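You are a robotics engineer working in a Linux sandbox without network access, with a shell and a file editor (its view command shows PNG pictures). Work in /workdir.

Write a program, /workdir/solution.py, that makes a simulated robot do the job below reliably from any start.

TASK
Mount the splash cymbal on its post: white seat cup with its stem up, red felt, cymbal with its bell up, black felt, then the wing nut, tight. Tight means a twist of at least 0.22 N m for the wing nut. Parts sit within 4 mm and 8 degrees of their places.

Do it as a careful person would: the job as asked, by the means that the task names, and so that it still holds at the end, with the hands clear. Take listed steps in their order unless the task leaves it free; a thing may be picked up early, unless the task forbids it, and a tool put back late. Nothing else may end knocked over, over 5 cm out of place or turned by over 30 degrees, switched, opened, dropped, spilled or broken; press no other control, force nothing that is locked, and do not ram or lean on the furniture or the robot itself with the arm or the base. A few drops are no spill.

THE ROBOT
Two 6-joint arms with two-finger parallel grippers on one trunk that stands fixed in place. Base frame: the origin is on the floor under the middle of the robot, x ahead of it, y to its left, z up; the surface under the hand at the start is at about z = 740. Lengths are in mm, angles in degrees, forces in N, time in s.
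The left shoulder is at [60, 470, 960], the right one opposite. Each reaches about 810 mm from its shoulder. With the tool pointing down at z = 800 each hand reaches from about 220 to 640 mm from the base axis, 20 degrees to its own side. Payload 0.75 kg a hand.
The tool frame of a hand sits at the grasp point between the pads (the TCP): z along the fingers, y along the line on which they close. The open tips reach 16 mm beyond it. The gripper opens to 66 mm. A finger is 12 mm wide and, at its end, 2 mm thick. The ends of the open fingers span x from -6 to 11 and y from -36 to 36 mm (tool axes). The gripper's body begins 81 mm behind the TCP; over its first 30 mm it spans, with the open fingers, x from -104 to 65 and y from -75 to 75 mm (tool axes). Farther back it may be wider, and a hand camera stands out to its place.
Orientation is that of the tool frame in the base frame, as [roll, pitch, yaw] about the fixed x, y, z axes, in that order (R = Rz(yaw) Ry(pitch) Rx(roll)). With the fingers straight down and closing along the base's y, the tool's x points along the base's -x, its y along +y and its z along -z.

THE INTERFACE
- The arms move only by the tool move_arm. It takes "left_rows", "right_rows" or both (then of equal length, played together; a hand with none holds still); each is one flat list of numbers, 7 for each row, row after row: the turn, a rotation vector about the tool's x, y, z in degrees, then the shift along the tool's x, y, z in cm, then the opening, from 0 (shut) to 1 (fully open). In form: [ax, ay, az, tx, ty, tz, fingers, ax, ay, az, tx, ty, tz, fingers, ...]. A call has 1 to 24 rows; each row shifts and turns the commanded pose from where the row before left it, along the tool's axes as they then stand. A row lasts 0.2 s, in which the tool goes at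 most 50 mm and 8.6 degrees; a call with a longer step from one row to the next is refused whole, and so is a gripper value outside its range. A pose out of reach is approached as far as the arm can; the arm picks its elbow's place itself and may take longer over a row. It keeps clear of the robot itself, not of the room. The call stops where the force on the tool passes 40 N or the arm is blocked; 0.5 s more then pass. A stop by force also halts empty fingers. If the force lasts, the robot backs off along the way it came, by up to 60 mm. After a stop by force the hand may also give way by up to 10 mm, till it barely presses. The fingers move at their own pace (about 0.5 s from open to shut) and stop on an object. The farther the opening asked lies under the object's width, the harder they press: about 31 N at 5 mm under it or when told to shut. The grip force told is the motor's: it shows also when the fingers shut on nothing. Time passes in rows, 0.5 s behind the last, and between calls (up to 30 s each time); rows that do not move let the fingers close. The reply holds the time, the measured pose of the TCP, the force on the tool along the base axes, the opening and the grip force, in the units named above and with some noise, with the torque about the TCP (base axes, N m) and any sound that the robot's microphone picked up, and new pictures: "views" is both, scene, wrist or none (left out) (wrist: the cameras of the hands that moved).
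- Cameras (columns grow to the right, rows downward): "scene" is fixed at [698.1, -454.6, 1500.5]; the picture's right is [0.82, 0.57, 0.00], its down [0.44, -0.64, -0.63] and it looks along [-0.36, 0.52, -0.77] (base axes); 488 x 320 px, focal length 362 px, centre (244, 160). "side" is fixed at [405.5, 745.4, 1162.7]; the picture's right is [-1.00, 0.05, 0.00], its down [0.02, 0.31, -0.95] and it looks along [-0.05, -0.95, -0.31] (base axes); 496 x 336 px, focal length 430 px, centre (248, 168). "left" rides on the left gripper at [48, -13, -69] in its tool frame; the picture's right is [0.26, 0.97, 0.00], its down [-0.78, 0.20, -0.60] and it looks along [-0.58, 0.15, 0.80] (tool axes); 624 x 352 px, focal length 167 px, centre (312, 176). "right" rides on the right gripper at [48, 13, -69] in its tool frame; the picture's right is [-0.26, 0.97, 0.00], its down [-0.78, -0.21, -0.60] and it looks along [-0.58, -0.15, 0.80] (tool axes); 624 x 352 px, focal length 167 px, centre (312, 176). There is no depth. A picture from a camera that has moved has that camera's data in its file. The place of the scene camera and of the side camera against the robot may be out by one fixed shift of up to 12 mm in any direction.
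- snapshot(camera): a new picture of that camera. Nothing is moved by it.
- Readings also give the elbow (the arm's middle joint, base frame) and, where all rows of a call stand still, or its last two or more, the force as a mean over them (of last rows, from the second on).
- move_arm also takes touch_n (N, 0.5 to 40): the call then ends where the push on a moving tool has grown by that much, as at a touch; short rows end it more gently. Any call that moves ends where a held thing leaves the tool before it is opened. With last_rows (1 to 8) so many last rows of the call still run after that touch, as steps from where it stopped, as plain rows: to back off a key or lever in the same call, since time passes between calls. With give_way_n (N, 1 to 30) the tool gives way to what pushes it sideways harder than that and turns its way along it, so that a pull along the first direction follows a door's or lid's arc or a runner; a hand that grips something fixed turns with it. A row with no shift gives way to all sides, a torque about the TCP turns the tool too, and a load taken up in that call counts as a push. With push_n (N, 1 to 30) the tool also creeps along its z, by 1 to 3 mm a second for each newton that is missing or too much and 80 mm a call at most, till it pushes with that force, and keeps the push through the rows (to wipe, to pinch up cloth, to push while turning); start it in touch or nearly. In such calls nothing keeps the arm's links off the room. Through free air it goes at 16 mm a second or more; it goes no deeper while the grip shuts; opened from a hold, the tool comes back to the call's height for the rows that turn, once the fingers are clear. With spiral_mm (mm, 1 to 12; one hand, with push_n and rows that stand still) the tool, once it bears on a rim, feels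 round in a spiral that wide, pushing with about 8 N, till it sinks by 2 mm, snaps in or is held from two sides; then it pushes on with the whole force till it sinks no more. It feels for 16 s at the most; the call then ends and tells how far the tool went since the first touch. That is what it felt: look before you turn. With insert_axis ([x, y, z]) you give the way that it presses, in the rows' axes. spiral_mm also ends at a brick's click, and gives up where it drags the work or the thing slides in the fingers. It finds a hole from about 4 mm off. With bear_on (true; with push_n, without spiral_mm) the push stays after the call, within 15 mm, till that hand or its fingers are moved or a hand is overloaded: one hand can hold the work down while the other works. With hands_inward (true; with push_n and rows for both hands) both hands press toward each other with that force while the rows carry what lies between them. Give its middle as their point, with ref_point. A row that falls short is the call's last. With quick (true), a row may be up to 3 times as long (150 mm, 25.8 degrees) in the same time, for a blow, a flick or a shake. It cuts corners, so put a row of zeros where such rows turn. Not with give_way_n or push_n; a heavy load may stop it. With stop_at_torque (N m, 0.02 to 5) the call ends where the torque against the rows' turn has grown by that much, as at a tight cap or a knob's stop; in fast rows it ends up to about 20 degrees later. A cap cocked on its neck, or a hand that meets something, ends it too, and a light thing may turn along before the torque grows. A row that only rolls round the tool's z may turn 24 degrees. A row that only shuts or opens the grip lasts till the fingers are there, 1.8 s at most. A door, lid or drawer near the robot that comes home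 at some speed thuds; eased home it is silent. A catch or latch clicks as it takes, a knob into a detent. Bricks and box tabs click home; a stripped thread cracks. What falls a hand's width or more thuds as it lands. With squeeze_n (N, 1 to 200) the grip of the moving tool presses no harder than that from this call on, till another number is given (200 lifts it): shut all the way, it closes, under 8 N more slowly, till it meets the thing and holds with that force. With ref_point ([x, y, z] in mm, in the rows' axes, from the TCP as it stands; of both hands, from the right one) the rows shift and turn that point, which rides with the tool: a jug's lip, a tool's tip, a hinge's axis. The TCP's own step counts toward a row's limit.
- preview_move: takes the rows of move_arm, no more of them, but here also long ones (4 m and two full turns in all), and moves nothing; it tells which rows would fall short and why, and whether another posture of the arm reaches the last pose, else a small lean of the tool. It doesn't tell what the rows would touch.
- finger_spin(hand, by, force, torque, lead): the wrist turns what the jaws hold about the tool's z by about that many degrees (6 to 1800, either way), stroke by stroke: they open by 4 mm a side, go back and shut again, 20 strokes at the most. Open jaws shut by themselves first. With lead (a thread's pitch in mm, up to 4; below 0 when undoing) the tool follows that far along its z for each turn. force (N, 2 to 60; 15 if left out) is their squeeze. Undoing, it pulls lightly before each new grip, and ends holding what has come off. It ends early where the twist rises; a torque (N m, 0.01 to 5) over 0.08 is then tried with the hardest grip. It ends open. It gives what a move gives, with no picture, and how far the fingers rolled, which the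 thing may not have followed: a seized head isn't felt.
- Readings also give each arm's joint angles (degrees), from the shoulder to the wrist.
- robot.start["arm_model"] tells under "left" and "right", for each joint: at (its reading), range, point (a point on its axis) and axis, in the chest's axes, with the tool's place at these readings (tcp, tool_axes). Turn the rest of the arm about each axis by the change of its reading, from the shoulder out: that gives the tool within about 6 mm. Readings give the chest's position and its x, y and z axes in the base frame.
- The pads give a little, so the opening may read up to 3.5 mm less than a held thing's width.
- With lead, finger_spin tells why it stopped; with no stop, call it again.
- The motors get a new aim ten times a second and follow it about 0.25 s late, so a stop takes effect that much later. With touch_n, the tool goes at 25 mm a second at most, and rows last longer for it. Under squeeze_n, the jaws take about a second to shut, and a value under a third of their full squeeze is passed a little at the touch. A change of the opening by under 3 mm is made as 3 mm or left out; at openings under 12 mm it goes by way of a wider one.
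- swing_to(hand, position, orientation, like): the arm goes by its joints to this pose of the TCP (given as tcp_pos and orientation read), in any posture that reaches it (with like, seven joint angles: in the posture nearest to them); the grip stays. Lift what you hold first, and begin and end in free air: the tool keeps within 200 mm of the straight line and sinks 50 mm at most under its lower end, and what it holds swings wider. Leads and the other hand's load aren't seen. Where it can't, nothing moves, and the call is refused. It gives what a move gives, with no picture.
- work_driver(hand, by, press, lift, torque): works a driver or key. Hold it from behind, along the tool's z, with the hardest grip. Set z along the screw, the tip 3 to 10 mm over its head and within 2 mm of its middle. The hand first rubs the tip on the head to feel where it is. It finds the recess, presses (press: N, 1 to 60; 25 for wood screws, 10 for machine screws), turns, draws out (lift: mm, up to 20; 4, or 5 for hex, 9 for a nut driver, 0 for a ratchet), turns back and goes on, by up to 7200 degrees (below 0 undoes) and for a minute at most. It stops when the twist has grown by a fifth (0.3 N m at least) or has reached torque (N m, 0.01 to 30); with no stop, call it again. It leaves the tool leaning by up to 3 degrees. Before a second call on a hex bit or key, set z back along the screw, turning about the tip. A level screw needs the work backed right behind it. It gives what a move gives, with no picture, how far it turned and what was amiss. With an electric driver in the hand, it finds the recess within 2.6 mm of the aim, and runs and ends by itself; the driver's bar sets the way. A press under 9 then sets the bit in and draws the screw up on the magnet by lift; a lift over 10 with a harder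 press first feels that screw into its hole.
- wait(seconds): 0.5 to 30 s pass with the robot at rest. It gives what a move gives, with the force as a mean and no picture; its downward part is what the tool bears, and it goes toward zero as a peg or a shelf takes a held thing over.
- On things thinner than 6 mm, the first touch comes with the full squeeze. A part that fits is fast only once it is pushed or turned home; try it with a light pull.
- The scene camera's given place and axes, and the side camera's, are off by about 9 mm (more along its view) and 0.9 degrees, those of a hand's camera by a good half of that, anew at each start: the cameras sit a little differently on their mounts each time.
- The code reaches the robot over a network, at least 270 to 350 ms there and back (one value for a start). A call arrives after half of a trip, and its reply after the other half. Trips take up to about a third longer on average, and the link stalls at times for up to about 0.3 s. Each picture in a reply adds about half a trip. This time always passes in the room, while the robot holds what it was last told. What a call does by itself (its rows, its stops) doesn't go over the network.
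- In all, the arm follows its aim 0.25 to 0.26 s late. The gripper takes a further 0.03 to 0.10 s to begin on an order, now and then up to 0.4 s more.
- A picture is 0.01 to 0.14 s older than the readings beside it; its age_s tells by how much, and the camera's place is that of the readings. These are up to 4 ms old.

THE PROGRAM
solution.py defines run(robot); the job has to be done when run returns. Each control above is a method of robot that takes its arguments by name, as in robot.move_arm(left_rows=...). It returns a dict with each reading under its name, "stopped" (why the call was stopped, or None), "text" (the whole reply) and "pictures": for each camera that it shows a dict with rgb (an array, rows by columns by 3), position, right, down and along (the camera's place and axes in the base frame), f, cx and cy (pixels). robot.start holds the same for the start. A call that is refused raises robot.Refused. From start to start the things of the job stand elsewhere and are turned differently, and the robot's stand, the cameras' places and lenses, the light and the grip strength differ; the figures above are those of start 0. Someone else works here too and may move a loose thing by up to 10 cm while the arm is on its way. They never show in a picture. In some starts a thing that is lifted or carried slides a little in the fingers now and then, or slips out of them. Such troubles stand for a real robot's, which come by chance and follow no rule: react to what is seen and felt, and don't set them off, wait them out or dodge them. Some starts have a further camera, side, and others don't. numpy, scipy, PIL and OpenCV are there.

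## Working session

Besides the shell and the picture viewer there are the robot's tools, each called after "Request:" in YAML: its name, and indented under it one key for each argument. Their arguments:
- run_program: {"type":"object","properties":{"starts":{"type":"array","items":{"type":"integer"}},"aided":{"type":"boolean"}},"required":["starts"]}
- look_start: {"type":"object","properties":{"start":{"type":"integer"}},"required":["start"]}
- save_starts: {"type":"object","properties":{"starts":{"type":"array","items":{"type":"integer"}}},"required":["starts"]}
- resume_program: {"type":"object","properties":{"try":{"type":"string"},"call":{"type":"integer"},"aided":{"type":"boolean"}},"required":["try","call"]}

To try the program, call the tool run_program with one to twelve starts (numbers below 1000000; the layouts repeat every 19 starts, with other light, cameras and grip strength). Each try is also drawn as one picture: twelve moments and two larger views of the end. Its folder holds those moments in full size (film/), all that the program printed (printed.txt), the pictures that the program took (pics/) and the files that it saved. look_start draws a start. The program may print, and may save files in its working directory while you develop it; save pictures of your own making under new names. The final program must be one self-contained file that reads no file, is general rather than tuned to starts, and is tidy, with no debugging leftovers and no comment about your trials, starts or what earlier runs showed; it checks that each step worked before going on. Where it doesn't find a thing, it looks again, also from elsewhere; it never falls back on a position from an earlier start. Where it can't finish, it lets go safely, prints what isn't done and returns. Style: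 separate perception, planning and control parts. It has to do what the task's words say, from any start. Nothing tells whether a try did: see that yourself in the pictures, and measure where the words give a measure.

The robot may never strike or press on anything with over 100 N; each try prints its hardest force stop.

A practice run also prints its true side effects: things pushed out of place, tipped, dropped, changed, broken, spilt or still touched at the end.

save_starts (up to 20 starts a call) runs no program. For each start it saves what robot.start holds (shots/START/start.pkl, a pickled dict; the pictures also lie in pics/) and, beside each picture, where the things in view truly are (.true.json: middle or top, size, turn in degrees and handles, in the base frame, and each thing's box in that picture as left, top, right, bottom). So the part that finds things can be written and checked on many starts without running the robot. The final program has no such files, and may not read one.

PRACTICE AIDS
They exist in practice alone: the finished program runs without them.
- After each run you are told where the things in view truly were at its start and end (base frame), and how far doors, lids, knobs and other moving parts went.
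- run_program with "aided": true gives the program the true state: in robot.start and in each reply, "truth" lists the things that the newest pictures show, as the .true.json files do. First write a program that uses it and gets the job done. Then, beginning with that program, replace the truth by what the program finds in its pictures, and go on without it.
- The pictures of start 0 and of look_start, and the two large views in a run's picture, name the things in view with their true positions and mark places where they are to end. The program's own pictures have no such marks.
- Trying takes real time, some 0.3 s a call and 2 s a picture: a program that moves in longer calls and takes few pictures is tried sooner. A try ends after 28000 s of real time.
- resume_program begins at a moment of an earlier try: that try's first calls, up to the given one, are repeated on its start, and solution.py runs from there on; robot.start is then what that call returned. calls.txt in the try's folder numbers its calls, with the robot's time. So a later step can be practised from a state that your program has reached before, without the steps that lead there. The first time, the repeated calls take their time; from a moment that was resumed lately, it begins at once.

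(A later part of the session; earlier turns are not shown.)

```bash
cd /workdir; cat src/b3_world.py; cat src/d_control.py
```

```text
# ======================================================================================
# Perception: where the hands and the things truly are
# ======================================================================================

# The least likeness at which a thing counts as recognised.
RECOGNISED = {POST: 0.6, CYMBAL: 0.5, RED: 0.65, BLACK: 0.7, CUP: 0.5, NUT: 0.33}


class World:
    """A Kalman filter for the errors of each arm's readings and the places (x, y) of the things.

    An arm's errors are: joint offsets (6), sag under gravity (4), the pose of its foot (6), the
    pose of its fingers (6), and a small remainder (6) that changes as the arm moves.
    """

    ARM_SPREAD = np.r_[0.7, 1, 1, 1.8, 1.8, 2.2, [0.2] * 4, 0.5, 0.5, 0.3, 6, 6, 5,
                       0.6, 0.6, 1.5, 1.5, 1.5, 1.5, [0.15] * 3, [0.5] * 3]
    REMAINDER = slice(22, 28)

    def __init__(self, kinematics):
        count = len(self.ARM_SPREAD)
        self.kinematics = kinematics
        self.slots = {side: np.arange(count) + count * i for i, side in enumerate(SIDES)}
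        self.slots.update({name: np.arange(2) + 2 * count + 2 * i for i, name in enumerate(SHAPES)})
        self.state = np.zeros(2 * count + 2 * len(SHAPES))
        self.covariance = np.diag(np.r_[self.ARM_SPREAD, self.ARM_SPREAD, np.ones(2 * len(SHAPES))] ** 2)
        self.attitudes = {}
        self.on_post = set()
        self.last_look = {}

    # ---- the things

    def put(self, name, T, spread):
        """Note that a thing rests at about pose T, whatever was known of it before."""
        slot = self.slots[name]
        self.state[slot] = T[:2, 3]
        self.covariance[slot, :] = self.covariance[:, slot] = 0
        self.covariance[slot, slot] = spread ** 2
        self.attitudes[name] = pose(T[:3, :3], Z * T[2, 3])
        self.on_post.discard(name)

    def tie(self, name, base, attitude, play):
        """Note that a thing is centred on another, within the play."""
        slot, other = self.slots[name], self.slots[base]
        self.state[slot] = self.state[other]
        self.covariance[slot, :] = self.covariance[other, :]
        self.covariance[:, slot] = self.covariance[:, other]
        self.covariance[slot, slot] += play ** 2
        self.attitudes[name] = attitude

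    def stack(self, name, T):
        self.tie(name, POST, pose(T[:3, :3], Z * T[2, 3]), 0.3 if name in (CUP, NUT) else 0.8)
        self.on_post.add(name)

    def forget(self, name):
        self.attitudes.pop(name, None)
        self.on_post.discard(name)

    def place(self, name, state=None):
        return shift([*(self.state if state is None else state)[self.slots[name]], 0]) @ self.attitudes[name]

    def things(self, without=(), state=None):
        return [(SHAPES[name], self.place(name, state)) for name in self.attitudes if name not in without]

    def is_landmark(self, name):
        """Round things that stand level are followed by the filter; others are matched one by one."""
        level = self.attitudes[name][2, 2] > 0.9999
        return level and name not in (NUT, REST) and not (name == CYMBAL and name in self.on_post)

    def find(self, name, views, places, fallen=False):
        """Search the views for a thing and note the place that they agree on most."""
        matches = [search(self.aim(view), name, places, self.things([name, REST][:1 + (name == CYMBAL)]), fallen)
                   for view in views]
        matches = [match for match in matches if match and match.score > RECOGNISED[name]]
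        if matches:
            middles = np.array([apply(match.pose, SHAPES[name].middle) for match in matches])
            weights = np.array([match.score - 0.7 * RECOGNISED[name] for match in matches]) ** 2
            support = (norm(middles[:, None] - middles) < 40) @ weights
            self.put(name, matches[np.argmax(support + weights)].pose, 20)
        return bool(matches)

    # ---- the arms

    @staticmethod
    def _gravity_torques(tool, points, axes):
        """About shoulder, elbow, forearm and wrist, in N m."""
        weights = [(8, points[1:3].mean(0), 1), (4, 0.7 * points[2] + 0.3 * points[4], 2),
                   (4, 0.3 * points[2] + 0.7 * points[4], 3), (8, apply(tool, [-8, 0, -110]), 4)]
        return np.array([sum(w * np.cross(Z, at - points[j]) @ axes[j] for w, at, link in weights if link >= j)
                         for j in (1, 2, 3, 4)]) / 1000

    def _model(self, side, read, q, errors):
        """The fingers' true pose, and its step (as in nudge) for each of the errors."""
        _, points, axes = self.kinematics[side].chain(q)
        torques = self._gravity_torques(read, points, axes)
        offsets = errors[:6] + np.r_[0, errors[6:10] * torques, 0]
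        T = shift(errors[13:16]) @ turn_about(points[0], errors[10:13])
        for point, axis, offset in zip(points, axes, offsets):
            T = T @ turn_about(point, axis * offset)
        T = nudge(T @ read @ pose(rot(errors[16:19]), errors[19:22]), errors[self.REMAINDER])
        turns = lambda point, axis: np.c_[axis, np.radians(np.cross(axis, T[:3, 3] - point))].T
        joints, slides = turns(points, axes), np.eye(6)[:, 3:]
        return T, np.hstack([joints, joints[:, 1:5] * torques, turns(points[0], np.eye(3)), slides,
                             np.kron(np.eye(2), T[:3, :3]), np.eye(6)])

    def true_pose(self, side, read, q):
        return self._model(side, read, q, self.state[self.slots[side]])[0]

    def reading_for(self, side, goal, q):
        """The joint angles near q that the arm reads when its fingers truly are at goal."""
        arm, read = self.kinematics[side], goal
        for _ in range(4):
            q = arm.inverse(read, q)
            read = read @ inv(self.true_pose(side, read, q)) @ goal
        return arm.inverse(read, q)

    def nominal(self, side, goals):
        """The goals as a flawless arm would have to reach them, by the errors of foot and fingers."""
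        errors = self.state[self.slots[side]]
        foot = shift(errors[13:16]) @ turn_about(self.kinematics[side].points[0], errors[10:13])
        return inv(foot) @ goals @ inv(pose(rot(errors[16:19]), errors[19:22]))

    # ---- learning from pictures

    def aim(self, view, state=None):
        """Give the view the best known pose of its camera."""
        errors = (self.state if state is None else state)[self.slots[view.side]]
        view.pose = self._model(view.side, view.read, view.q, errors)[0] @ view.mount
        return view

    def _let_remainder_change(self, view):
        step = gap(self.last_look.get(view.side, view.read), view.read)
        kept = np.exp(-0.02 - norm(step[:3]) / 30 - norm(step[3:]) / 120)
        slot = self.slots[view.side][self.REMAINDER]
        self.state[slot] *= kept
        self.covariance[slot, :] *= kept
        self.covariance[:, slot] *= kept
        self.covariance[slot, slot] += (1 - kept ** 2) * self.ARM_SPREAD[self.REMAINDER] ** 2
        self.last_look[view.side] = view.read

    def _linearise(self, view, state, marks):
        """Residuals and Jacobian of marks: (name, points on it, pixels found, normals)."""
        tool, by_error = self._model(view.side, view.read, view.q, state[self.slots[view.side]])
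        residuals, rows = [], []
        for name, offsets, found, normals in marks:
            points = self.place(name, state)[:3, 3] + offsets
            miss = lambda T: ((view.project(points, T @ view.mount) - found) * normals).sum(1)
            residuals.append(miss(tool))
            by_step = np.transpose([miss(nudge(tool, 0.01 * s)) - residuals[-1] for s in np.eye(6)]) / 0.01
            rows.append(np.zeros((len(points), len(state))))
            rows[-1][:, self.slots[view.side]] = by_step @ by_error
            rows[-1][:, self.slots[name]] = -by_step[:, 3:5]
        return np.concatenate(residuals), np.vstack(rows)

    def _outline(self, view, name, state):
        return view.outline(SHAPES[name], self.place(name, state), self.things([name], state))

    def _spot(self, view, name):
        """Search for a thing's outline around its expected place; None if too little is in view."""
        points, tangents, bounding, share = self._outline(view, name, self.state)
        points, tangents = points[bounding], tangents[bounding]
        if len(points) < 24 or share < 0.25 or norm(np.ptp(view.project(points), axis=0)) < 14:
            return None
        middle = np.tile(points.mean(0), (2, 1))
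        offsets = middle - self.place(name)[:3, 3]
        jacobian = self._linearise(view, self.state, [(name, offsets, 0, np.eye(2))])[1]
        reach = np.clip(3 * np.sqrt(np.trace(jacobian @ self.covariance @ jacobian.T)), 3, 36)
        pixels, normals = view.normals(points, tangents)
        shifts = grid(reach, 1, np.eye(2))
        width = 1.8 + 0.01 * min(reach, 15) * np.sqrt(norm(np.ptp(pixels, axis=0)))
        moved = pixels + shifts[:, None]
        scores = (view.contrast(SHAPES[name].cue, moved, normals, width) * view.shows(moved)).mean(1)
        return scores.max(), (name, offsets, view.project(middle) + shifts[np.argmax(scores)], np.eye(2))

    def _trace(self, view, name, state, reach):
        """The edges found along a thing's outline as a mark, and the share that lies close to it."""
        points, tangents = self._outline(view, name, state)[:2]
        if len(points) < 12:
            return 0.0, None
        pixels, normals = view.normals(points, tangents)
        found, good = view.trace(pixels, normals, reach)
        mark = name, points[good] - self.place(name, state)[:3, 3], found[good], normals[good]
        return np.mean(good & (norm(found - pixels) < max(0.8, reach - 1))), mark

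    def observe(self, view):
        """Learn from a view. Returns, for each landmark that should show, whether it is there."""
        self._let_remainder_change(view)
        spots = {name: self._spot(self.aim(view), name) for name in self.attitudes if self.is_landmark(name)}
        there = {name: spot[0] > 0.5 for name, spot in spots.items() if spot}
        marks = [spots[name][1] for name in there if there[name]]
        information, state = np.linalg.inv(self.covariance), self.state.copy()
        for scale in (20, 6, 3) if marks else ():
            state += robust_step(*self._linearise(view, state, marks), scale, 1.0, information, state - self.state)[0]
        for reach in (3, 2, 1.5):
            traces = {name: self._trace(self.aim(view, state), name, state, reach) for name, *_ in marks}
            there.update({name: share > (0.2 if reach > 1.5 else 0.45) for name, (share, _) in traces.items()})
            marks = [mark for name, (_, mark) in traces.items() if there[name]]
            for _ in range(2 if marks else 0):
                residual, jacobian = self._linearise(view, state, marks)
                step, hessian = robust_step(residual, jacobian, reach / 3, 0.7, information, state - self.state)
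                state += step
        if marks:
            self.state, self.covariance = state, np.linalg.inv(hessian)
        self.aim(view)
        return there


# ======================================================================================
# Perception: the room over the table
# ======================================================================================

class HeightMap:
    """How high things other than the known ones may stand: what is seen against bare table is empty."""

    CELL, TALL, ROBOT_FRONT, ROBOT_PLATE = 6.0, 280.0, 270.0, 95.0
    CORNER = np.array([120.0, -720.0, TABLE])

    def __init__(self):
        self.cells = self.CORNER + self.CELL * np.moveaxis(np.mgrid[:115, :240, :1][..., 0], 0, -1)
        self.heights = np.where(self.cells[..., 0] < self.ROBOT_FRONT, self.ROBOT_PLATE, self.TALL)
        self.distances = None

    def carve(self, views, things):
        for view in views:
            table = bare_table(view, things)
            for height in np.r_[0:60:6, 60:self.TALL:20]:
                points = self.cells + Z * height
                pixels, steep = view.project(points), unit(view.pose[:3, 3] - points)[..., 2] > 0.67
                empty = steep & view.shows(pixels) & (sample(table, pixels, cv2.INTER_NEAREST) > 0)
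                self.heights[empty] = np.minimum(self.heights[empty], height)
        for shape, T in things:
            self.heights[norm((self.cells - apply(T, shape.middle))[..., :2]) < 1.2 * shape.radius + 12] = 0
        levels = np.arange(1, self.TALL / self.CELL + 12) * self.CELL
        self.distances = (distance_transform_edt(levels > self.heights[..., None]) - 0.5) * self.CELL

    def clearance(self, points):
        index = np.clip(np.round((points - self.CORNER) / self.CELL - Z), 0, np.array(self.distances.shape) - 1)
        return self.distances[tuple(np.moveaxis(index.astype(int), -1, 0))]


# ======================================================================================
# Control
# ======================================================================================

class Arm:
    """Moves one arm. Goals are true poses of the fingers; the joints' sag and friction are allowed for."""

    FRICTION = np.array([0.13, 1.15, 0.35, 0.2, 0.25, 0.25])

    def __init__(self, robot, side, world):
        self.robot, self.side, self.world = robot, side, world
        self.kinematics = world.kinematics[side]
        self._note(robot.start)
        self.camera_as_read = inv(self.read) @ Picture(robot.start["pictures"][side]).pose
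        self.sag = np.array([0, 1.4, 0.3, 0, 0, 0])
        self.aim = self.q - self.sag
        self.fingers = 1.0

    def _note(self, reply):
        value = lambda key: np.array(reply[f"{self.side}_{key}"], float)
        self.read = pose(Rotation.from_euler("xyz", value("orientation"), degrees=True).as_matrix(), value("tcp_pos"))
        self.q = self.kinematics.inverse(self.read, value("joint angles")[Kinematics.JOINTS])
        self.opening = float(value("opening"))
        self.force, self.torque = value("contact_force"), value("ft_torque")
        self.stopped = reply.get("stopped")

    @property
    def pose(self):
        return self.world.true_pose(self.side, self.read, self.q)

    def joints_for(self, goal, near=None):
        return self.world.reading_for(self.side, goal, self.q if near is None else near)[0]

    def _send(self, rows, **options):
        """Play rows of turn and shift; False if the robot stopped them."""
        for first in range(0, len(rows), 24):
            flat = [float(x) for row in rows[first:first + 24] for x in (*row, self.fingers)]
            self._note(self.robot.move_arm(**{f"{self.side}_rows": flat}, views="none", **options))
            if self.stopped:
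                self.aim = self.q.copy()
                return False
        return True

    def _play(self, aims, **options):
        """Command these joint angles one after another."""
        rows, last = [], self.kinematics.forward(self.aim)
        for aim in aims:
            T = self.kinematics.forward(aim)
            turn, move = rotvec(last[:3, :3].T @ T[:3, :3]), apply(inv(last), T[:3, 3])
            count = int(max(norm(move) / 48, norm(turn) / 8.4)) + 1
            rows += [np.r_[turn / count, rot(-turn * i / count) @ move / count / 10] for i in range(count)]
            last = T
        self.aim = aims[-1]
        return self._send(rows, **options)

    def _command(self, aim):
        T, self.aim = self.kinematics.forward(aim), aim
        self._note(self.robot.swing_to(
            hand=self.side, position=T[:3, 3].tolist(), like=np.insert(aim, 2, 0).tolist(),
            orientation=Rotation.from_matrix(T[:3, :3]).as_euler("xyz", degrees=True).tolist()))

    def _learn_sag(self, travel):
        surprise = self.q - self.aim - self.sag + self.FRICTION * np.sign(travel)
        self.sag += 0.5 * (abs(travel) > 0.5) * np.clip(surprise, -0.5, 0.5)

    def relax(self):
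        """Stay here and press on nothing."""
        self._command(self.q - self.sag)

    def swing(self, q):
        """Go to the joint angles q, straight in the joints."""
        travel = q - self.q
        self._command(q - self.sag + self.FRICTION * np.tanh(travel / 0.1))
        self._learn_sag(travel)

    def follow(self, poses, free=True, **options):
        """Pass through the poses, a row for each; free means that nothing will be touched."""
        path = [self.q]
        for T in poses:
            path.append(self.joints_for(T, path[-1]))
        slack, aims = np.clip(self.aim + self.sag - self.q, -self.FRICTION, self.FRICTION), []
        for before, q in zip(path, path[1:]):
            slack = np.clip(slack + self.FRICTION * (q - before) / 0.06, -self.FRICTION, self.FRICTION)
            aims.append(q - self.sag + slack)
        arrived = self._play(aims, **options)
        if arrived and free:
            self._learn_sag((abs(slack) == self.FRICTION) * np.sign(slack) * abs(path[-1] - path[0]))
        return arrived

    def line(self, goal, pace=12.0, **options):
        """Go straight to the goal, by about pace mm a row."""
        start, step = self.pose, gap(self.pose, goal)
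        count = int(max(norm(step[3:]), 3 * norm(step[:3])) / pace) + 1
        return self.follow([nudge(start, step * (i + 1) / count) for i in range(count)], **options)

    def settle(self, goal, tolerance=1.0, tries=3):
        for _ in range(tries):
            if norm(gap(self.pose, goal)[3:]) < tolerance:
                break
            self.line(goal)

    def seek(self, push, width):
        """Press down and feel round for a hole."""
        self._send([np.zeros(6)] * 4, push_n=push, spiral_mm=width, insert_axis=(-self.pose[2, :3]).tolist())
        self.relax()

    def roll(self, angle, pace=24.0, **options):
        """Turn the last joint alone, clockwise as seen along the fingers."""
        count = int(np.ceil(abs(angle) / pace))
        self.aim = self.aim + self.kinematics.signs * [0, 0, 0, 0, 0, angle]
        return self._send([[0, 0, angle / count, 0, 0, 0]] * count, **options)

    def grip(self, opening, **options):
        self.fingers = float(np.clip(opening / FULL_OPENING, 0, 1))
        self._send([np.zeros(6)], **options)
        return self.opening

    def photograph(self):
        """A picture from the hand; the readings are brought up to date with it."""
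        picture = Picture(self.robot.snapshot(camera=self.side)["pictures"][self.side])
        self.read = picture.pose @ inv(self.camera_as_read)
        self.q = self.kinematics.inverse(self.read, self.q)
        return picture
```

```bash
cd /workdir; cat src/c_planning.py; cat dev/off.py dev/ld.py dev/pv.py dev/maps.py; cat d.sh
```

```text
# ======================================================================================
# Planning: room for the hand, and the cost of its poses
# ======================================================================================

# Points between the pads in the tool frame: at their ends, where they grip small parts, and deeper.
TIP, GRIP, DEEP = np.array([(3.2, 0, 16), (3.2, 0, 13), (3.2, 0, 9)])
HOPELESS = 80.0


def hand_points(opening):
    """Points on the fingers, and points on the gripper's body, camera and wrist."""
    depths, bulges = (0, 8, 16, 28, 40, 50, 60, 75), (2, 5.5, 9, 14, 21, 35, 42, 42)
    finger = [(x, y, 16 - depth) for depth, bulge in zip(depths, bulges)
              for x in (-1.7 - 0.36 * depth, 8 + 0.24 * depth) for y in (0, bulge)]
    body = [(x, y, z) for x in np.linspace(-104, 65, 7) for y in np.linspace(-77, 77, 7) for z in (-81, -115)
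            if z == -81 or x in (-104, 65) or abs(y) == 77]
    camera = [(x, y, z) for x, z in ((44, -48), (60, -52), (71, -69)) for y in (-34, 0, 34)]
    wrist = [ring(48, z, 8) for z in (-150, -195, -240)]
    return np.vstack(both_fingers(finger, opening)), np.vstack([body, camera, *wrist])


def penalty(margin, least, ample):
    """Nothing for an ample margin, 4 for the least that is good, and steeply more below that."""
    short = np.clip((ample - margin) / (ample - least), 0, 1.6)
    return 4 * np.maximum(short ** 2, short ** 12)


class Room:
    """What a hand has to keep clear of: the height map, things (shape, pose) and the other arm."""

    def __init__(self, world, height_map, things, postures):
        self.world, self.height_map, self.things, self.postures = world, height_map, things, postures
        self.columns = []
        for shape, T in things:
            if upright(T):
                self.columns += [(T[:2, 3], max(radius, 14), T[2, 3] + top) for radius, top in shape.columns]
            else:
                corners, middle = apply(T, shape.corners), apply(T, shape.middle)[:2]
                self.columns.append((middle, norm(corners[:, :2] - middle).max(), corners[:, 2].max()))

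    def furnished(self, things):
        return Room(self.world, self.height_map, self.things + things, self.postures)

    def clearance(self, side, points):
        distance = self.height_map.clearance(points)
        x, y, z = np.moveaxis(points, -1, 0)
        for (cx, cy), radius, top in self.columns:
            beside, over = np.hypot(x - cx, y - cy) - radius, z - top
            distance = np.minimum(distance, np.maximum(beside, over))
        other = SIDES[side == "left"]
        tool, joints, _ = self.world.kinematics[other].chain(self.postures[other])
        balls = [(apply(tool, [-15, 0, -110]), 135), (tool[:3, 3], 70),
                 *((centre, 75) for centre in np.linspace(joints[4], joints[2], 4))]
        for centre, radius in balls:
            distance = np.minimum(distance, norm(points - centre) - radius)
        return distance

    def crowding(self, side, poses, opening):
        """The cost of the hand's nearness to things at the poses; only the fingers may reach the table."""
        fingers, body = hand_points(opening)
        points = np.vstack([fingers, body]) @ np.swapaxes(poses[..., :3, :3], -1, -2) + poses[..., None, :3, 3]
        clearance = self.clearance(side, points)
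        return (penalty(clearance[..., :len(fingers)].min(-1), 4, 16)
                + penalty(clearance[..., len(fingers):].min(-1), 7, 30)
                + penalty(points[..., len(fingers):, 2].min(-1) - TABLE, 7, 16))

    def strain(self, side, paths):
        """The cost to the arm of paths (..., poses, 4, 4), for either bend of its wrist."""
        arm, poses = self.world.kinematics[side], self.world.nominal(side, paths)
        q = arm.postures(poses)
        cost = penalty(arm.slack(poses), 9, 36) + penalty(arm.leeway(q), 9, 25) + penalty(abs(q[..., 4]), 12, 32)
        return cost.max(-1) + 10 * HOPELESS * (abs(np.diff(q, axis=-2)) > 100).any((-1, -2))

    def cost(self, side, paths, opening):
        cost = self.strain(side, paths).min(0)
        possible = cost < HOPELESS
        cost[possible] += self.crowding(side, paths[possible], opening).max(-1)
        return cost

    def posture(self, side, path):
        """The joint angles at the first pose from which the whole path is easiest."""
        near = self.world.kinematics[side].postures(path[0])[np.argmin(self.strain(side, np.array(path)))]
        return self.world.reading_for(side, path[0], near)

    def raised(self, side, T, height):
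        """T lifted by the height and, higher up, drawn toward the shoulder to stay in reach."""
        inward = unit((self.world.kinematics[side].shoulder - T[:3, 3]) * [1, 1, 0])
        return shift(Z * height + inward * 0.25 * max(height - 60, 0)) @ T

    def route(self, side, start, goal, opening):
        """Joint angles to pass through from start to goal: the lowest way that has room to spare."""
        arm, points = self.world.kinematics[side], np.vstack([*hand_points(opening), ring(30, 30, 8)])

        def margin(q):
            at = apply(self.world.true_pose(side, arm.forward(q), q), points)
            return min(self.clearance(side, at).min(), at[:, 2].min() - TABLE - 25)

        def lifted(q, height):
            T = self.raised(side, arm.forward(q), height)
            inward = unit((arm.shoulder - T[:3, 3]) * [1, 1, 0]) * 0.5 * height
            return np.clip(arm.inverse(shift(inward) @ T, q), *(arm.range + [3, -3]).T)

        enough, ways = min(30, margin(start), margin(goal)) - 3, []
        for height in (0, 50, 110, 180, 260):
            stops = [lifted(start, height), lifted(goal, height), goal] if height else [goal]
            legs = [np.linspace(a, b, 3 + int(abs(b - a).max() / 8)) for a, b in zip([start, *stops], stops)]
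            ways.append((min(map(margin, np.vstack(legs))), stops))
            if ways[-1][0] >= enough:
                break
        return max(ways, key=lambda way: way[0])[1]

    def viewpoint(self, sides, mounts, target, distance, slopes, used=()):
        """The arm and the pose from which its camera has the target in free view, unlike the used poses."""
        options = []
        for side, slope, heading in product(sides, slopes, range(0, 360, 15)):
            R = hand_axes(heading, slope - 12)
            sight = hand_axes(heading, slope)[:, 2]
            T = hand_at(target - distance * sight, R, mounts[side][:3, 3])
            hidden = self.clearance(side, target - np.outer(np.linspace(0.4, 1, 12) * distance, sight)).min() < 0
            again = sum(norm(T[:3, 3] - before[:3, 3]) < 110 for before in used)
            options.append((self.cost(side, T[None, None], FULL_OPENING)[0] + 6 * hidden + 8 * again, side, T))
        return min(options, key=lambda option: option[0])[1:]


# ======================================================================================
# Planning: how to take a part and where to put it
# ======================================================================================

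@dataclass
class Grasp:
    """The hand's pose in the part's frame, the opening to approach with, and the part's width there."""
    side: str
    hand: np.ndarray
    opening: float
    width: float
    cost: float = 0.0


@dataclass
class Move:
    """A part goes from start to goal (its poses) in one grasp; cost includes the moves to follow."""
    cost: float
    grasp: Grasp
    start: np.ndarray
    goal: np.ndarray
    mounts: bool


SPINS = np.array([turn(Z * angle) for angle in range(0, 360, 15)])
RIGHTING = 80.0
EXTRA_MOVE = 5.0


def top_grasps(name):
    """Grasps of a standing part: the nut by its boss, the others by their rim."""
    clear, opening, width = {CUP: (1.2, 60, 37), NUT: (3.0, 45, 20)}.get(name, (2.5, 58, 33))
    grasps = []
    for side, tilt in product(SIDES, (-30, -20, -10, 0, 8, 15, 22, 28, 34, 40, 45)):
        height = clear + 3 * np.cos(np.radians(tilt)) + 4.85 * abs(np.sin(np.radians(tilt)))
        grasps.append(Grasp(side, hand_at(Z * height, hand_axes(0, tilt), GRIP), opening, width, (tilt / 40) ** 2))
    return grasps


def side_grasps(name):
    """Grasps of a lying part: across it, which can stand it up, and by the ends of the nut's boss."""
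    into_part = inv(SHAPES[name].resting(TIPPED[name]))
    point, on_tool, width = (Z * 20.5, GRIP - 2 * Z, 45.5) if name == NUT else (Z * 5, DEEP, 36)
    grasps = []
    for side, tilt, roll in product(SIDES, (-36, -18, 0, 18, 34, 38, 42, 46), (0, 180)):
        across = into_part[:3, :3] @ hand_axes(90, tilt, roll)
        grasps.append(Grasp(side, hand_at(point, across, on_tool), 64, width, 0.5))
        if name == NUT and abs(tilt) < 40:
            ends = into_part[:3, :3] @ hand_axes(0, tilt, roll)
            grasps.append(Grasp(side, hand_at(Z * 7 + into_part[:3, 2] * 2, ends, GRIP), 30, 13, 2.0))
    return grasps


def grasp_costs(room, grasps, places):
    """The cost of each grasp (first axis) at each of the part's poses."""
    return np.array([room.cost(grasp.side, (places @ grasp.hand)[..., None, :, :], grasp.opening) + grasp.cost / 2
                     for grasp in grasps])


def free_spots(room, count=10):
    """Roomy places on the table, well apart, where a part can be put down."""
    places = np.array([(x, y, TABLE + 6) for x in range(310, 500, 15) for y in range(-270, 330, 15)], float)
    roominess = np.minimum(*(room.clearance(side, places) for side in SIDES))
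    worth = np.minimum(roominess, 110) - abs(places[:, 1]) / 8 - abs(places[:, 0] - 380) / 8
    spots = []
    while len(spots) < count and (roominess > 50).any():
        spots.append(places[np.argmax(np.where(roominess > 50, worth, -np.inf))])
        roominess[norm(places - spots[-1]) < 65] = 0
    return np.array([shift([x, y, TABLE]) for x, y, _ in spots]).reshape(-1, 1, 4, 4)


def plan_part(name, place, seat, now, at_last, at_post):
    """The first move of the cheapest way from the part's place onto the post.

    The part may first be put down elsewhere or stood up, in the room as it is now; at_last is the
    room in which it is taken for mounting, and at_post that room without the post's stack.
    """
    shape, tops = SHAPES[name], top_grasps(name)
    alike = SPINS[::12] if name == NUT else SPINS
    on_post = grasp_costs(at_post, tops, seat @ SPINS)
    if upright(place):
        grasps, starts = tops, place @ alike
        costs = grasp_costs(at_last, tops, starts) + on_post.min(1)[:, None]
        g, s = np.unravel_index(np.argmin(costs), costs.shape)
        moves = [Move(costs[g, s], tops[g], starts[s], seat @ SPINS[np.argmin(on_post[g])], True)]
        if moves[0].cost < EXTRA_MOVE + 2:
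            return moves[0]
    else:
        grasps, starts, moves = side_grasps(name), place[None], []
    standing = free_spots(at_last) @ SPINS
    onward = (grasp_costs(at_last, tops, standing) + on_post.min(1)[:, None, None]).min(0)
    onward = np.min([np.roll(onward, k, 1) for k in range(0, len(SPINS), len(SPINS) // len(alike))], axis=0)
    if upright(place):
        landings = [(standing, grasp_costs(now, grasps, standing) + onward)]
    else:
        leaning, lying = standing @ shape.resting(TIPPED[name] - RIGHTING), standing @ shape.resting(TIPPED[name])
        righted = grasp_costs(now, grasps, leaning) + onward + HOPELESS * np.array(
            [abs(grasp.hand[0, 1]) < 0.9 for grasp in grasps])[:, None, None]
        laid = grasp_costs(now, grasps, lying)
        landings = [(leaning, righted), (lying, laid + EXTRA_MOVE + (laid + righted.min((1, 2), keepdims=True)).min(0))]
    taking = grasp_costs(now, grasps, starts)
    for goals, costs in landings if len(standing) else ():
        costs = costs + taking.min(1)[:, None, None] + EXTRA_MOVE
        g, *goal = np.unravel_index(np.argmin(costs), costs.shape)
        moves.append(Move(costs.min(), grasps[g], starts[np.argmin(taking[g])], goals[tuple(goal)], False))
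    return min(moves, key=lambda move: move.cost, default=None)


# ======================================================================================
# Planning: the cymbal, and the strokes on the nut
# ======================================================================================

@dataclass
class RimGrip:
    """The cymbal is pinched at its rim by a nearly level hand, one finger over it and one under."""
    side: str
    roll: float
    taking: float
    placing: float
    cost: float = 0.0

    OPENING, DEPTH, PITCH, CARRY = 32.0, 45.0, 21.0, 178.0

    def hand(self, centre, heading, radius, height, pitch=0.0):
        """The hand with its tips at this distance from the centre and this height over the table."""
        tips = np.r_[centre[:2], TABLE + height] - radius * direction(heading)
        return hand_at(tips, hand_axes(heading, 90 - pitch, self.roll), TIP)

    def approach(self, place):
        """Poses from high beside the cymbal to the pinch."""
        rim = place[2, 3] - TABLE
        return [self.hand(place[:3, 3], self.taking, radius, rim + height, self.PITCH)
                for radius, height in ((105, 115), (100, 28), (88, 4), (self.DEPTH, 3.5))]

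    def carry(self, place, post):
        ends = self.hand(place[:3, 3], self.taking, self.DEPTH, self.CARRY), \
            self.hand(post, self.placing, self.DEPTH, self.CARRY)
        return list(between(*ends, np.linspace(0, 1, 5)))

    def release(self, post):
        """Poses from the cymbal's seat outward and up."""
        return [self.hand(post, self.placing, radius, height) for radius, height in ((self.DEPTH, 90), (95, 90), (105, 178))]


def plan_cymbal(place, post, room):
    best, headings = None, range(-180, 180, 10)
    for side, roll in product(SIDES, (-90, 90)):
        grips = [RimGrip(side, roll, heading, heading) for heading in headings]
        taking = room.cost(side, np.array([grip.approach(place) for grip in grips]), RimGrip.OPENING)
        placing = room.cost(side, np.array([grip.release(post) for grip in grips]), 48)
        for i, j in product(np.argsort(taking)[:6], np.argsort(placing)[:6]):
            grip = RimGrip(side, roll, headings[i], headings[j])
            carry = np.array(grip.carry(place, post))
            whole = np.array([*grip.approach(place), *carry, *grip.release(post)])
            grip.cost = (taking[i] + placing[j] + room.strain(side, whole).min() + room.crowding(side, carry, 2).max()
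                         + abs(wrap(grip.taking - grip.placing)) / 90)
            best = grip if best is None or grip.cost < best.cost else best
    return best


@dataclass
class Orbit:
    """The tilted hand circles the rod between the headings middle + span and middle - span."""
    side: str
    tilt: float
    middle: float
    span: float

    def hand(self, nut, heading, by_wings):
        """The hand that holds the nut (the middle of its underside) by its wing tips or by its boss."""
        height, on_tool = (20.5, DEEP) if by_wings else (10.5, GRIP)
        return hand_at(nut + Z * height, hand_axes(heading, self.tilt), on_tool)

    def sweep(self, nut):
        return [self.hand(nut, self.middle + offset, True) for offset in np.linspace(self.span, -self.span, 7)]

    def next_stroke(self, wings, wings_only):
        """The heading at which the longest stroke begins, and whether it takes the nut by its wing tips."""
        options = []
        for by_wings, tolerance in ((True, 7), (False, 18))[:2 - wings_only]:
            ideal = wrap(wings + 90 * by_wings - self.middle - tolerance / 2, 180) + tolerance / 2
            if ideal - tolerance <= self.span:
                options.append((self.middle + min(self.span, ideal + tolerance * (not by_wings)), by_wings))
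        return max(options, default=None)


def plan_orbit(nut, room):
    options = []
    for side, tilt, offset, span in product(SIDES, range(8, 50, 3), range(-20, 21, 10), (36, 48)):
        radial = heading_of(nut - room.world.kinematics[side].shoulder)
        orbit = Orbit(side, tilt, radial + offset, span)
        cost = room.cost(side, np.array([orbit.sweep(nut)]), FULL_OPENING)[0] + (tilt / 30) ** 2 - span / 15
        options.append((cost, orbit))
    return min(options, key=lambda option: option[0])
# offline survey from the logs, without truth
from ld import *
PLACES=grid(500,5,np.eye(2))+[480,0]; PLACES=PLACES[(PLACES[:,0]>250)&(PLACES[:,0]<700)]
def offline(s):
    D=load(f'{"023" if s<48 else "024"}_start{s}'); S=D['start']
    K={k:Kinematics(S['arm_model'][k],np.array([0,0,960.])) for k in SIDES}; W=World(K); views=[]; mounts={}; asread={}
    for k in SIDES:
        p=Picture(S['pictures'][k]); rd=readpose(S,k); mounts[k]=inv(find_fingers(p,rd,S[k+'_opening'])[0])@p.pose; asread[k]=inv(rd)@p.pose
    for i,e in enumerate(D['pics']):
        if e['tag'] not in('start','survey'): continue
        k=D['calls'][e['n']-1][1]['camera']; r=S if e['tag']=='start' else D['calls'][e['n']-2][2]
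        rd=readpose(r,k); q=K[k].inverse(rd,np.array(r[k+'_joint angles'])[Kinematics.JOINTS]); C=rd@asread[k]
        views.append(View(dict(rgb=e['rgb'],f=e['f'],cx=e['centre'][0]+.5,cy=e['centre'][1]+.5,right=C[:3,0],down=C[:3,1],along=C[:3,2],position=C[:3,3]),k,rd,q,r[k+'_opening'],mounts[k]))
    for n in (POST,CYMBAL,RED,BLACK,CUP): W.find(n,views,PLACES)
    W.tie(REST,CYMBAL,shift(Z*TABLE),1.0)
    log=[''.join(k[0].upper() if v else k[0] for k,v in W.observe(v).items()) for v in views]
    W.find(NUT,views,PLACES)
    M=HeightMap(); M.carve([W.aim(v) for v in views],W.things())
    truth=D['pics'][-1]['truth']
    err={n[:3]:(apply(W.place(n),SHAPES[n].middle)[:2]-(POSTS[s%19] if n==POST else truth[n]['centre'][:2])).round().astype(int).tolist() if n in W.attitudes else None for n in (POST,*PARTS)}
    print(s,*[f'{k}{v}' for k,v in err.items()],round(wrap(heading_of(W.place(NUT)[:3,0])-truth[NUT]['yaw'])),' '.join(log),flush=True)
    return dict(state=W.state,cov=W.covariance,att=W.attitudes,heights=M.heights,model=S['arm_model'],mounts=mounts)
if __name__=='__main__':
    import sys
    for s in eval(sys.argv[1]): pickle.dump(offline(s),open(f'/tmp/w{s}.pkl','wb'))
import glob,pickle
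for _f in sorted(glob.glob('/workdir/src/[a-d]*.py')): exec(compile(open(_f).read(),_f,'exec'))
from view import load,label,crop
from view import grid as montage
np.set_printoptions(precision=2,suppress=True,linewidth=220)
TN={'seat cup':CUP,'red cymbal felt':RED,'black cymbal felt':BLACK,'splash cymbal':CYMBAL,'wing nut':NUT}
POSTS={0:(510,-50),1:(510,100),2:(510,-50),3:(510,-50),4:(510,-50),5:(560,100),6:(510,-50),7:(510,-50),8:(510,100),9:(510,-50),10:(510,50),11:(560,0),12:(489,256),13:(510,50),14:(510,-50),15:(510,50),16:(510,0),17:(510,50),18:(510,50)}
def readpose(r,s): return pose(Rotation.from_euler('xyz',r[s+'_orientation'],degrees=True).as_matrix(),r[s+'_tcp_pos'])
def u8(pic,g=1): return (255*(np.clip(pic.rgb,0,255)/255)**g).astype(np.uint8)
def dots(im,uv,c,half,k,col=(0,255,255)):
    hw,hh=(half,half) if np.isscalar(half) else half
    for u in np.reshape(uv,(-1,2)):
        if abs(u).max()<2000: cv2.circle(im,(int(round(((u[0]-c[0]+hw+.5)*k-.5)*4)),int(round(((u[1]-c[1]+hh+.5)*k-.5)*4))),4,col,-1,cv2.LINE_AA,2)
    return im
from ld import *
import sys
def PV(run):
    D=load(run); return D
class Pic(Picture):
    def __init__(s,e):
        Picture.__init__(s,dict(rgb=e['rgb'],f=e['f'],cx=e['centre'][0]+.5,cy=e['centre'][1]+.5,right=e['pose'][:3,0],down=e['pose'][:3,1],along=e['pose'][:3,2],position=e['pose'][:3,3])); s.e=e
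if __name__=='__main__':
    # run, indices, [cols] [zoom half-width]
    D=load(sys.argv[1]); idx=range(len(D['pics'])) if sys.argv[2]=='all' else eval('['+sys.argv[2]+']')
    cols=int(sys.argv[3]) if len(sys.argv)>3 else 3; half=int(sys.argv[4]) if len(sys.argv)>4 else 0
    ims=[]
    for i in idx:
        e=D['pics'][i]; p=Pic(e); im=u8(p,.75)
        if half and 'tool' in e:
            c=p.project(apply(e['tool'],[3,0,12])); k=(1860/cols)/(2*half); im=crop(im,c,(half,int(half*.75)),k)
        ims.append(label(im,f"{i} {e['tag']}"))
    montage(ims,cols)
from ld import *
ims=[]
for s in range(38,57):
    w=pickle.load(open(f'/tmp/w{s}.pkl','rb')); H=w['heights']
    im=cv2.applyColorMap((255*np.sqrt(H/280)).astype(np.uint8),cv2.COLORMAP_VIRIDIS)[...,::-1]; im=cv2.resize(im,None,fx=2,fy=2,interpolation=0)
    for i,n in enumerate(SHAPES):
        if n in w['att']:
            xy=w['state'][56+2*i:58+2*i]; c=((xy-[120,-720])/3)[::-1].astype(int)
            cv2.circle(im,tuple(map(int,c)),int(SHAPES[n].radius/3),{NUT:(0,255,255),RED:(255,0,0),BLACK:(0,0,0),CUP:(255,255,255)}.get(n,(255,200,0)),1)
    ims.append(label(np.ascontiguousarray(im[::-1,::-1]),str(s%19)))
montage(ims,4)
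#!/bin/bash
# compact dev log of the newest run (or the given one)
r=${1:-$(ls -d /workdir/runs/* | tail -1)}; sed 's/ sag .*//; s/  */ /g; s/\[ /[/g; s/ \]/]/g; s/\.0,/,/g; s/\.0\]/]/g' $r/dev.txt | grep -v '^ look'
```

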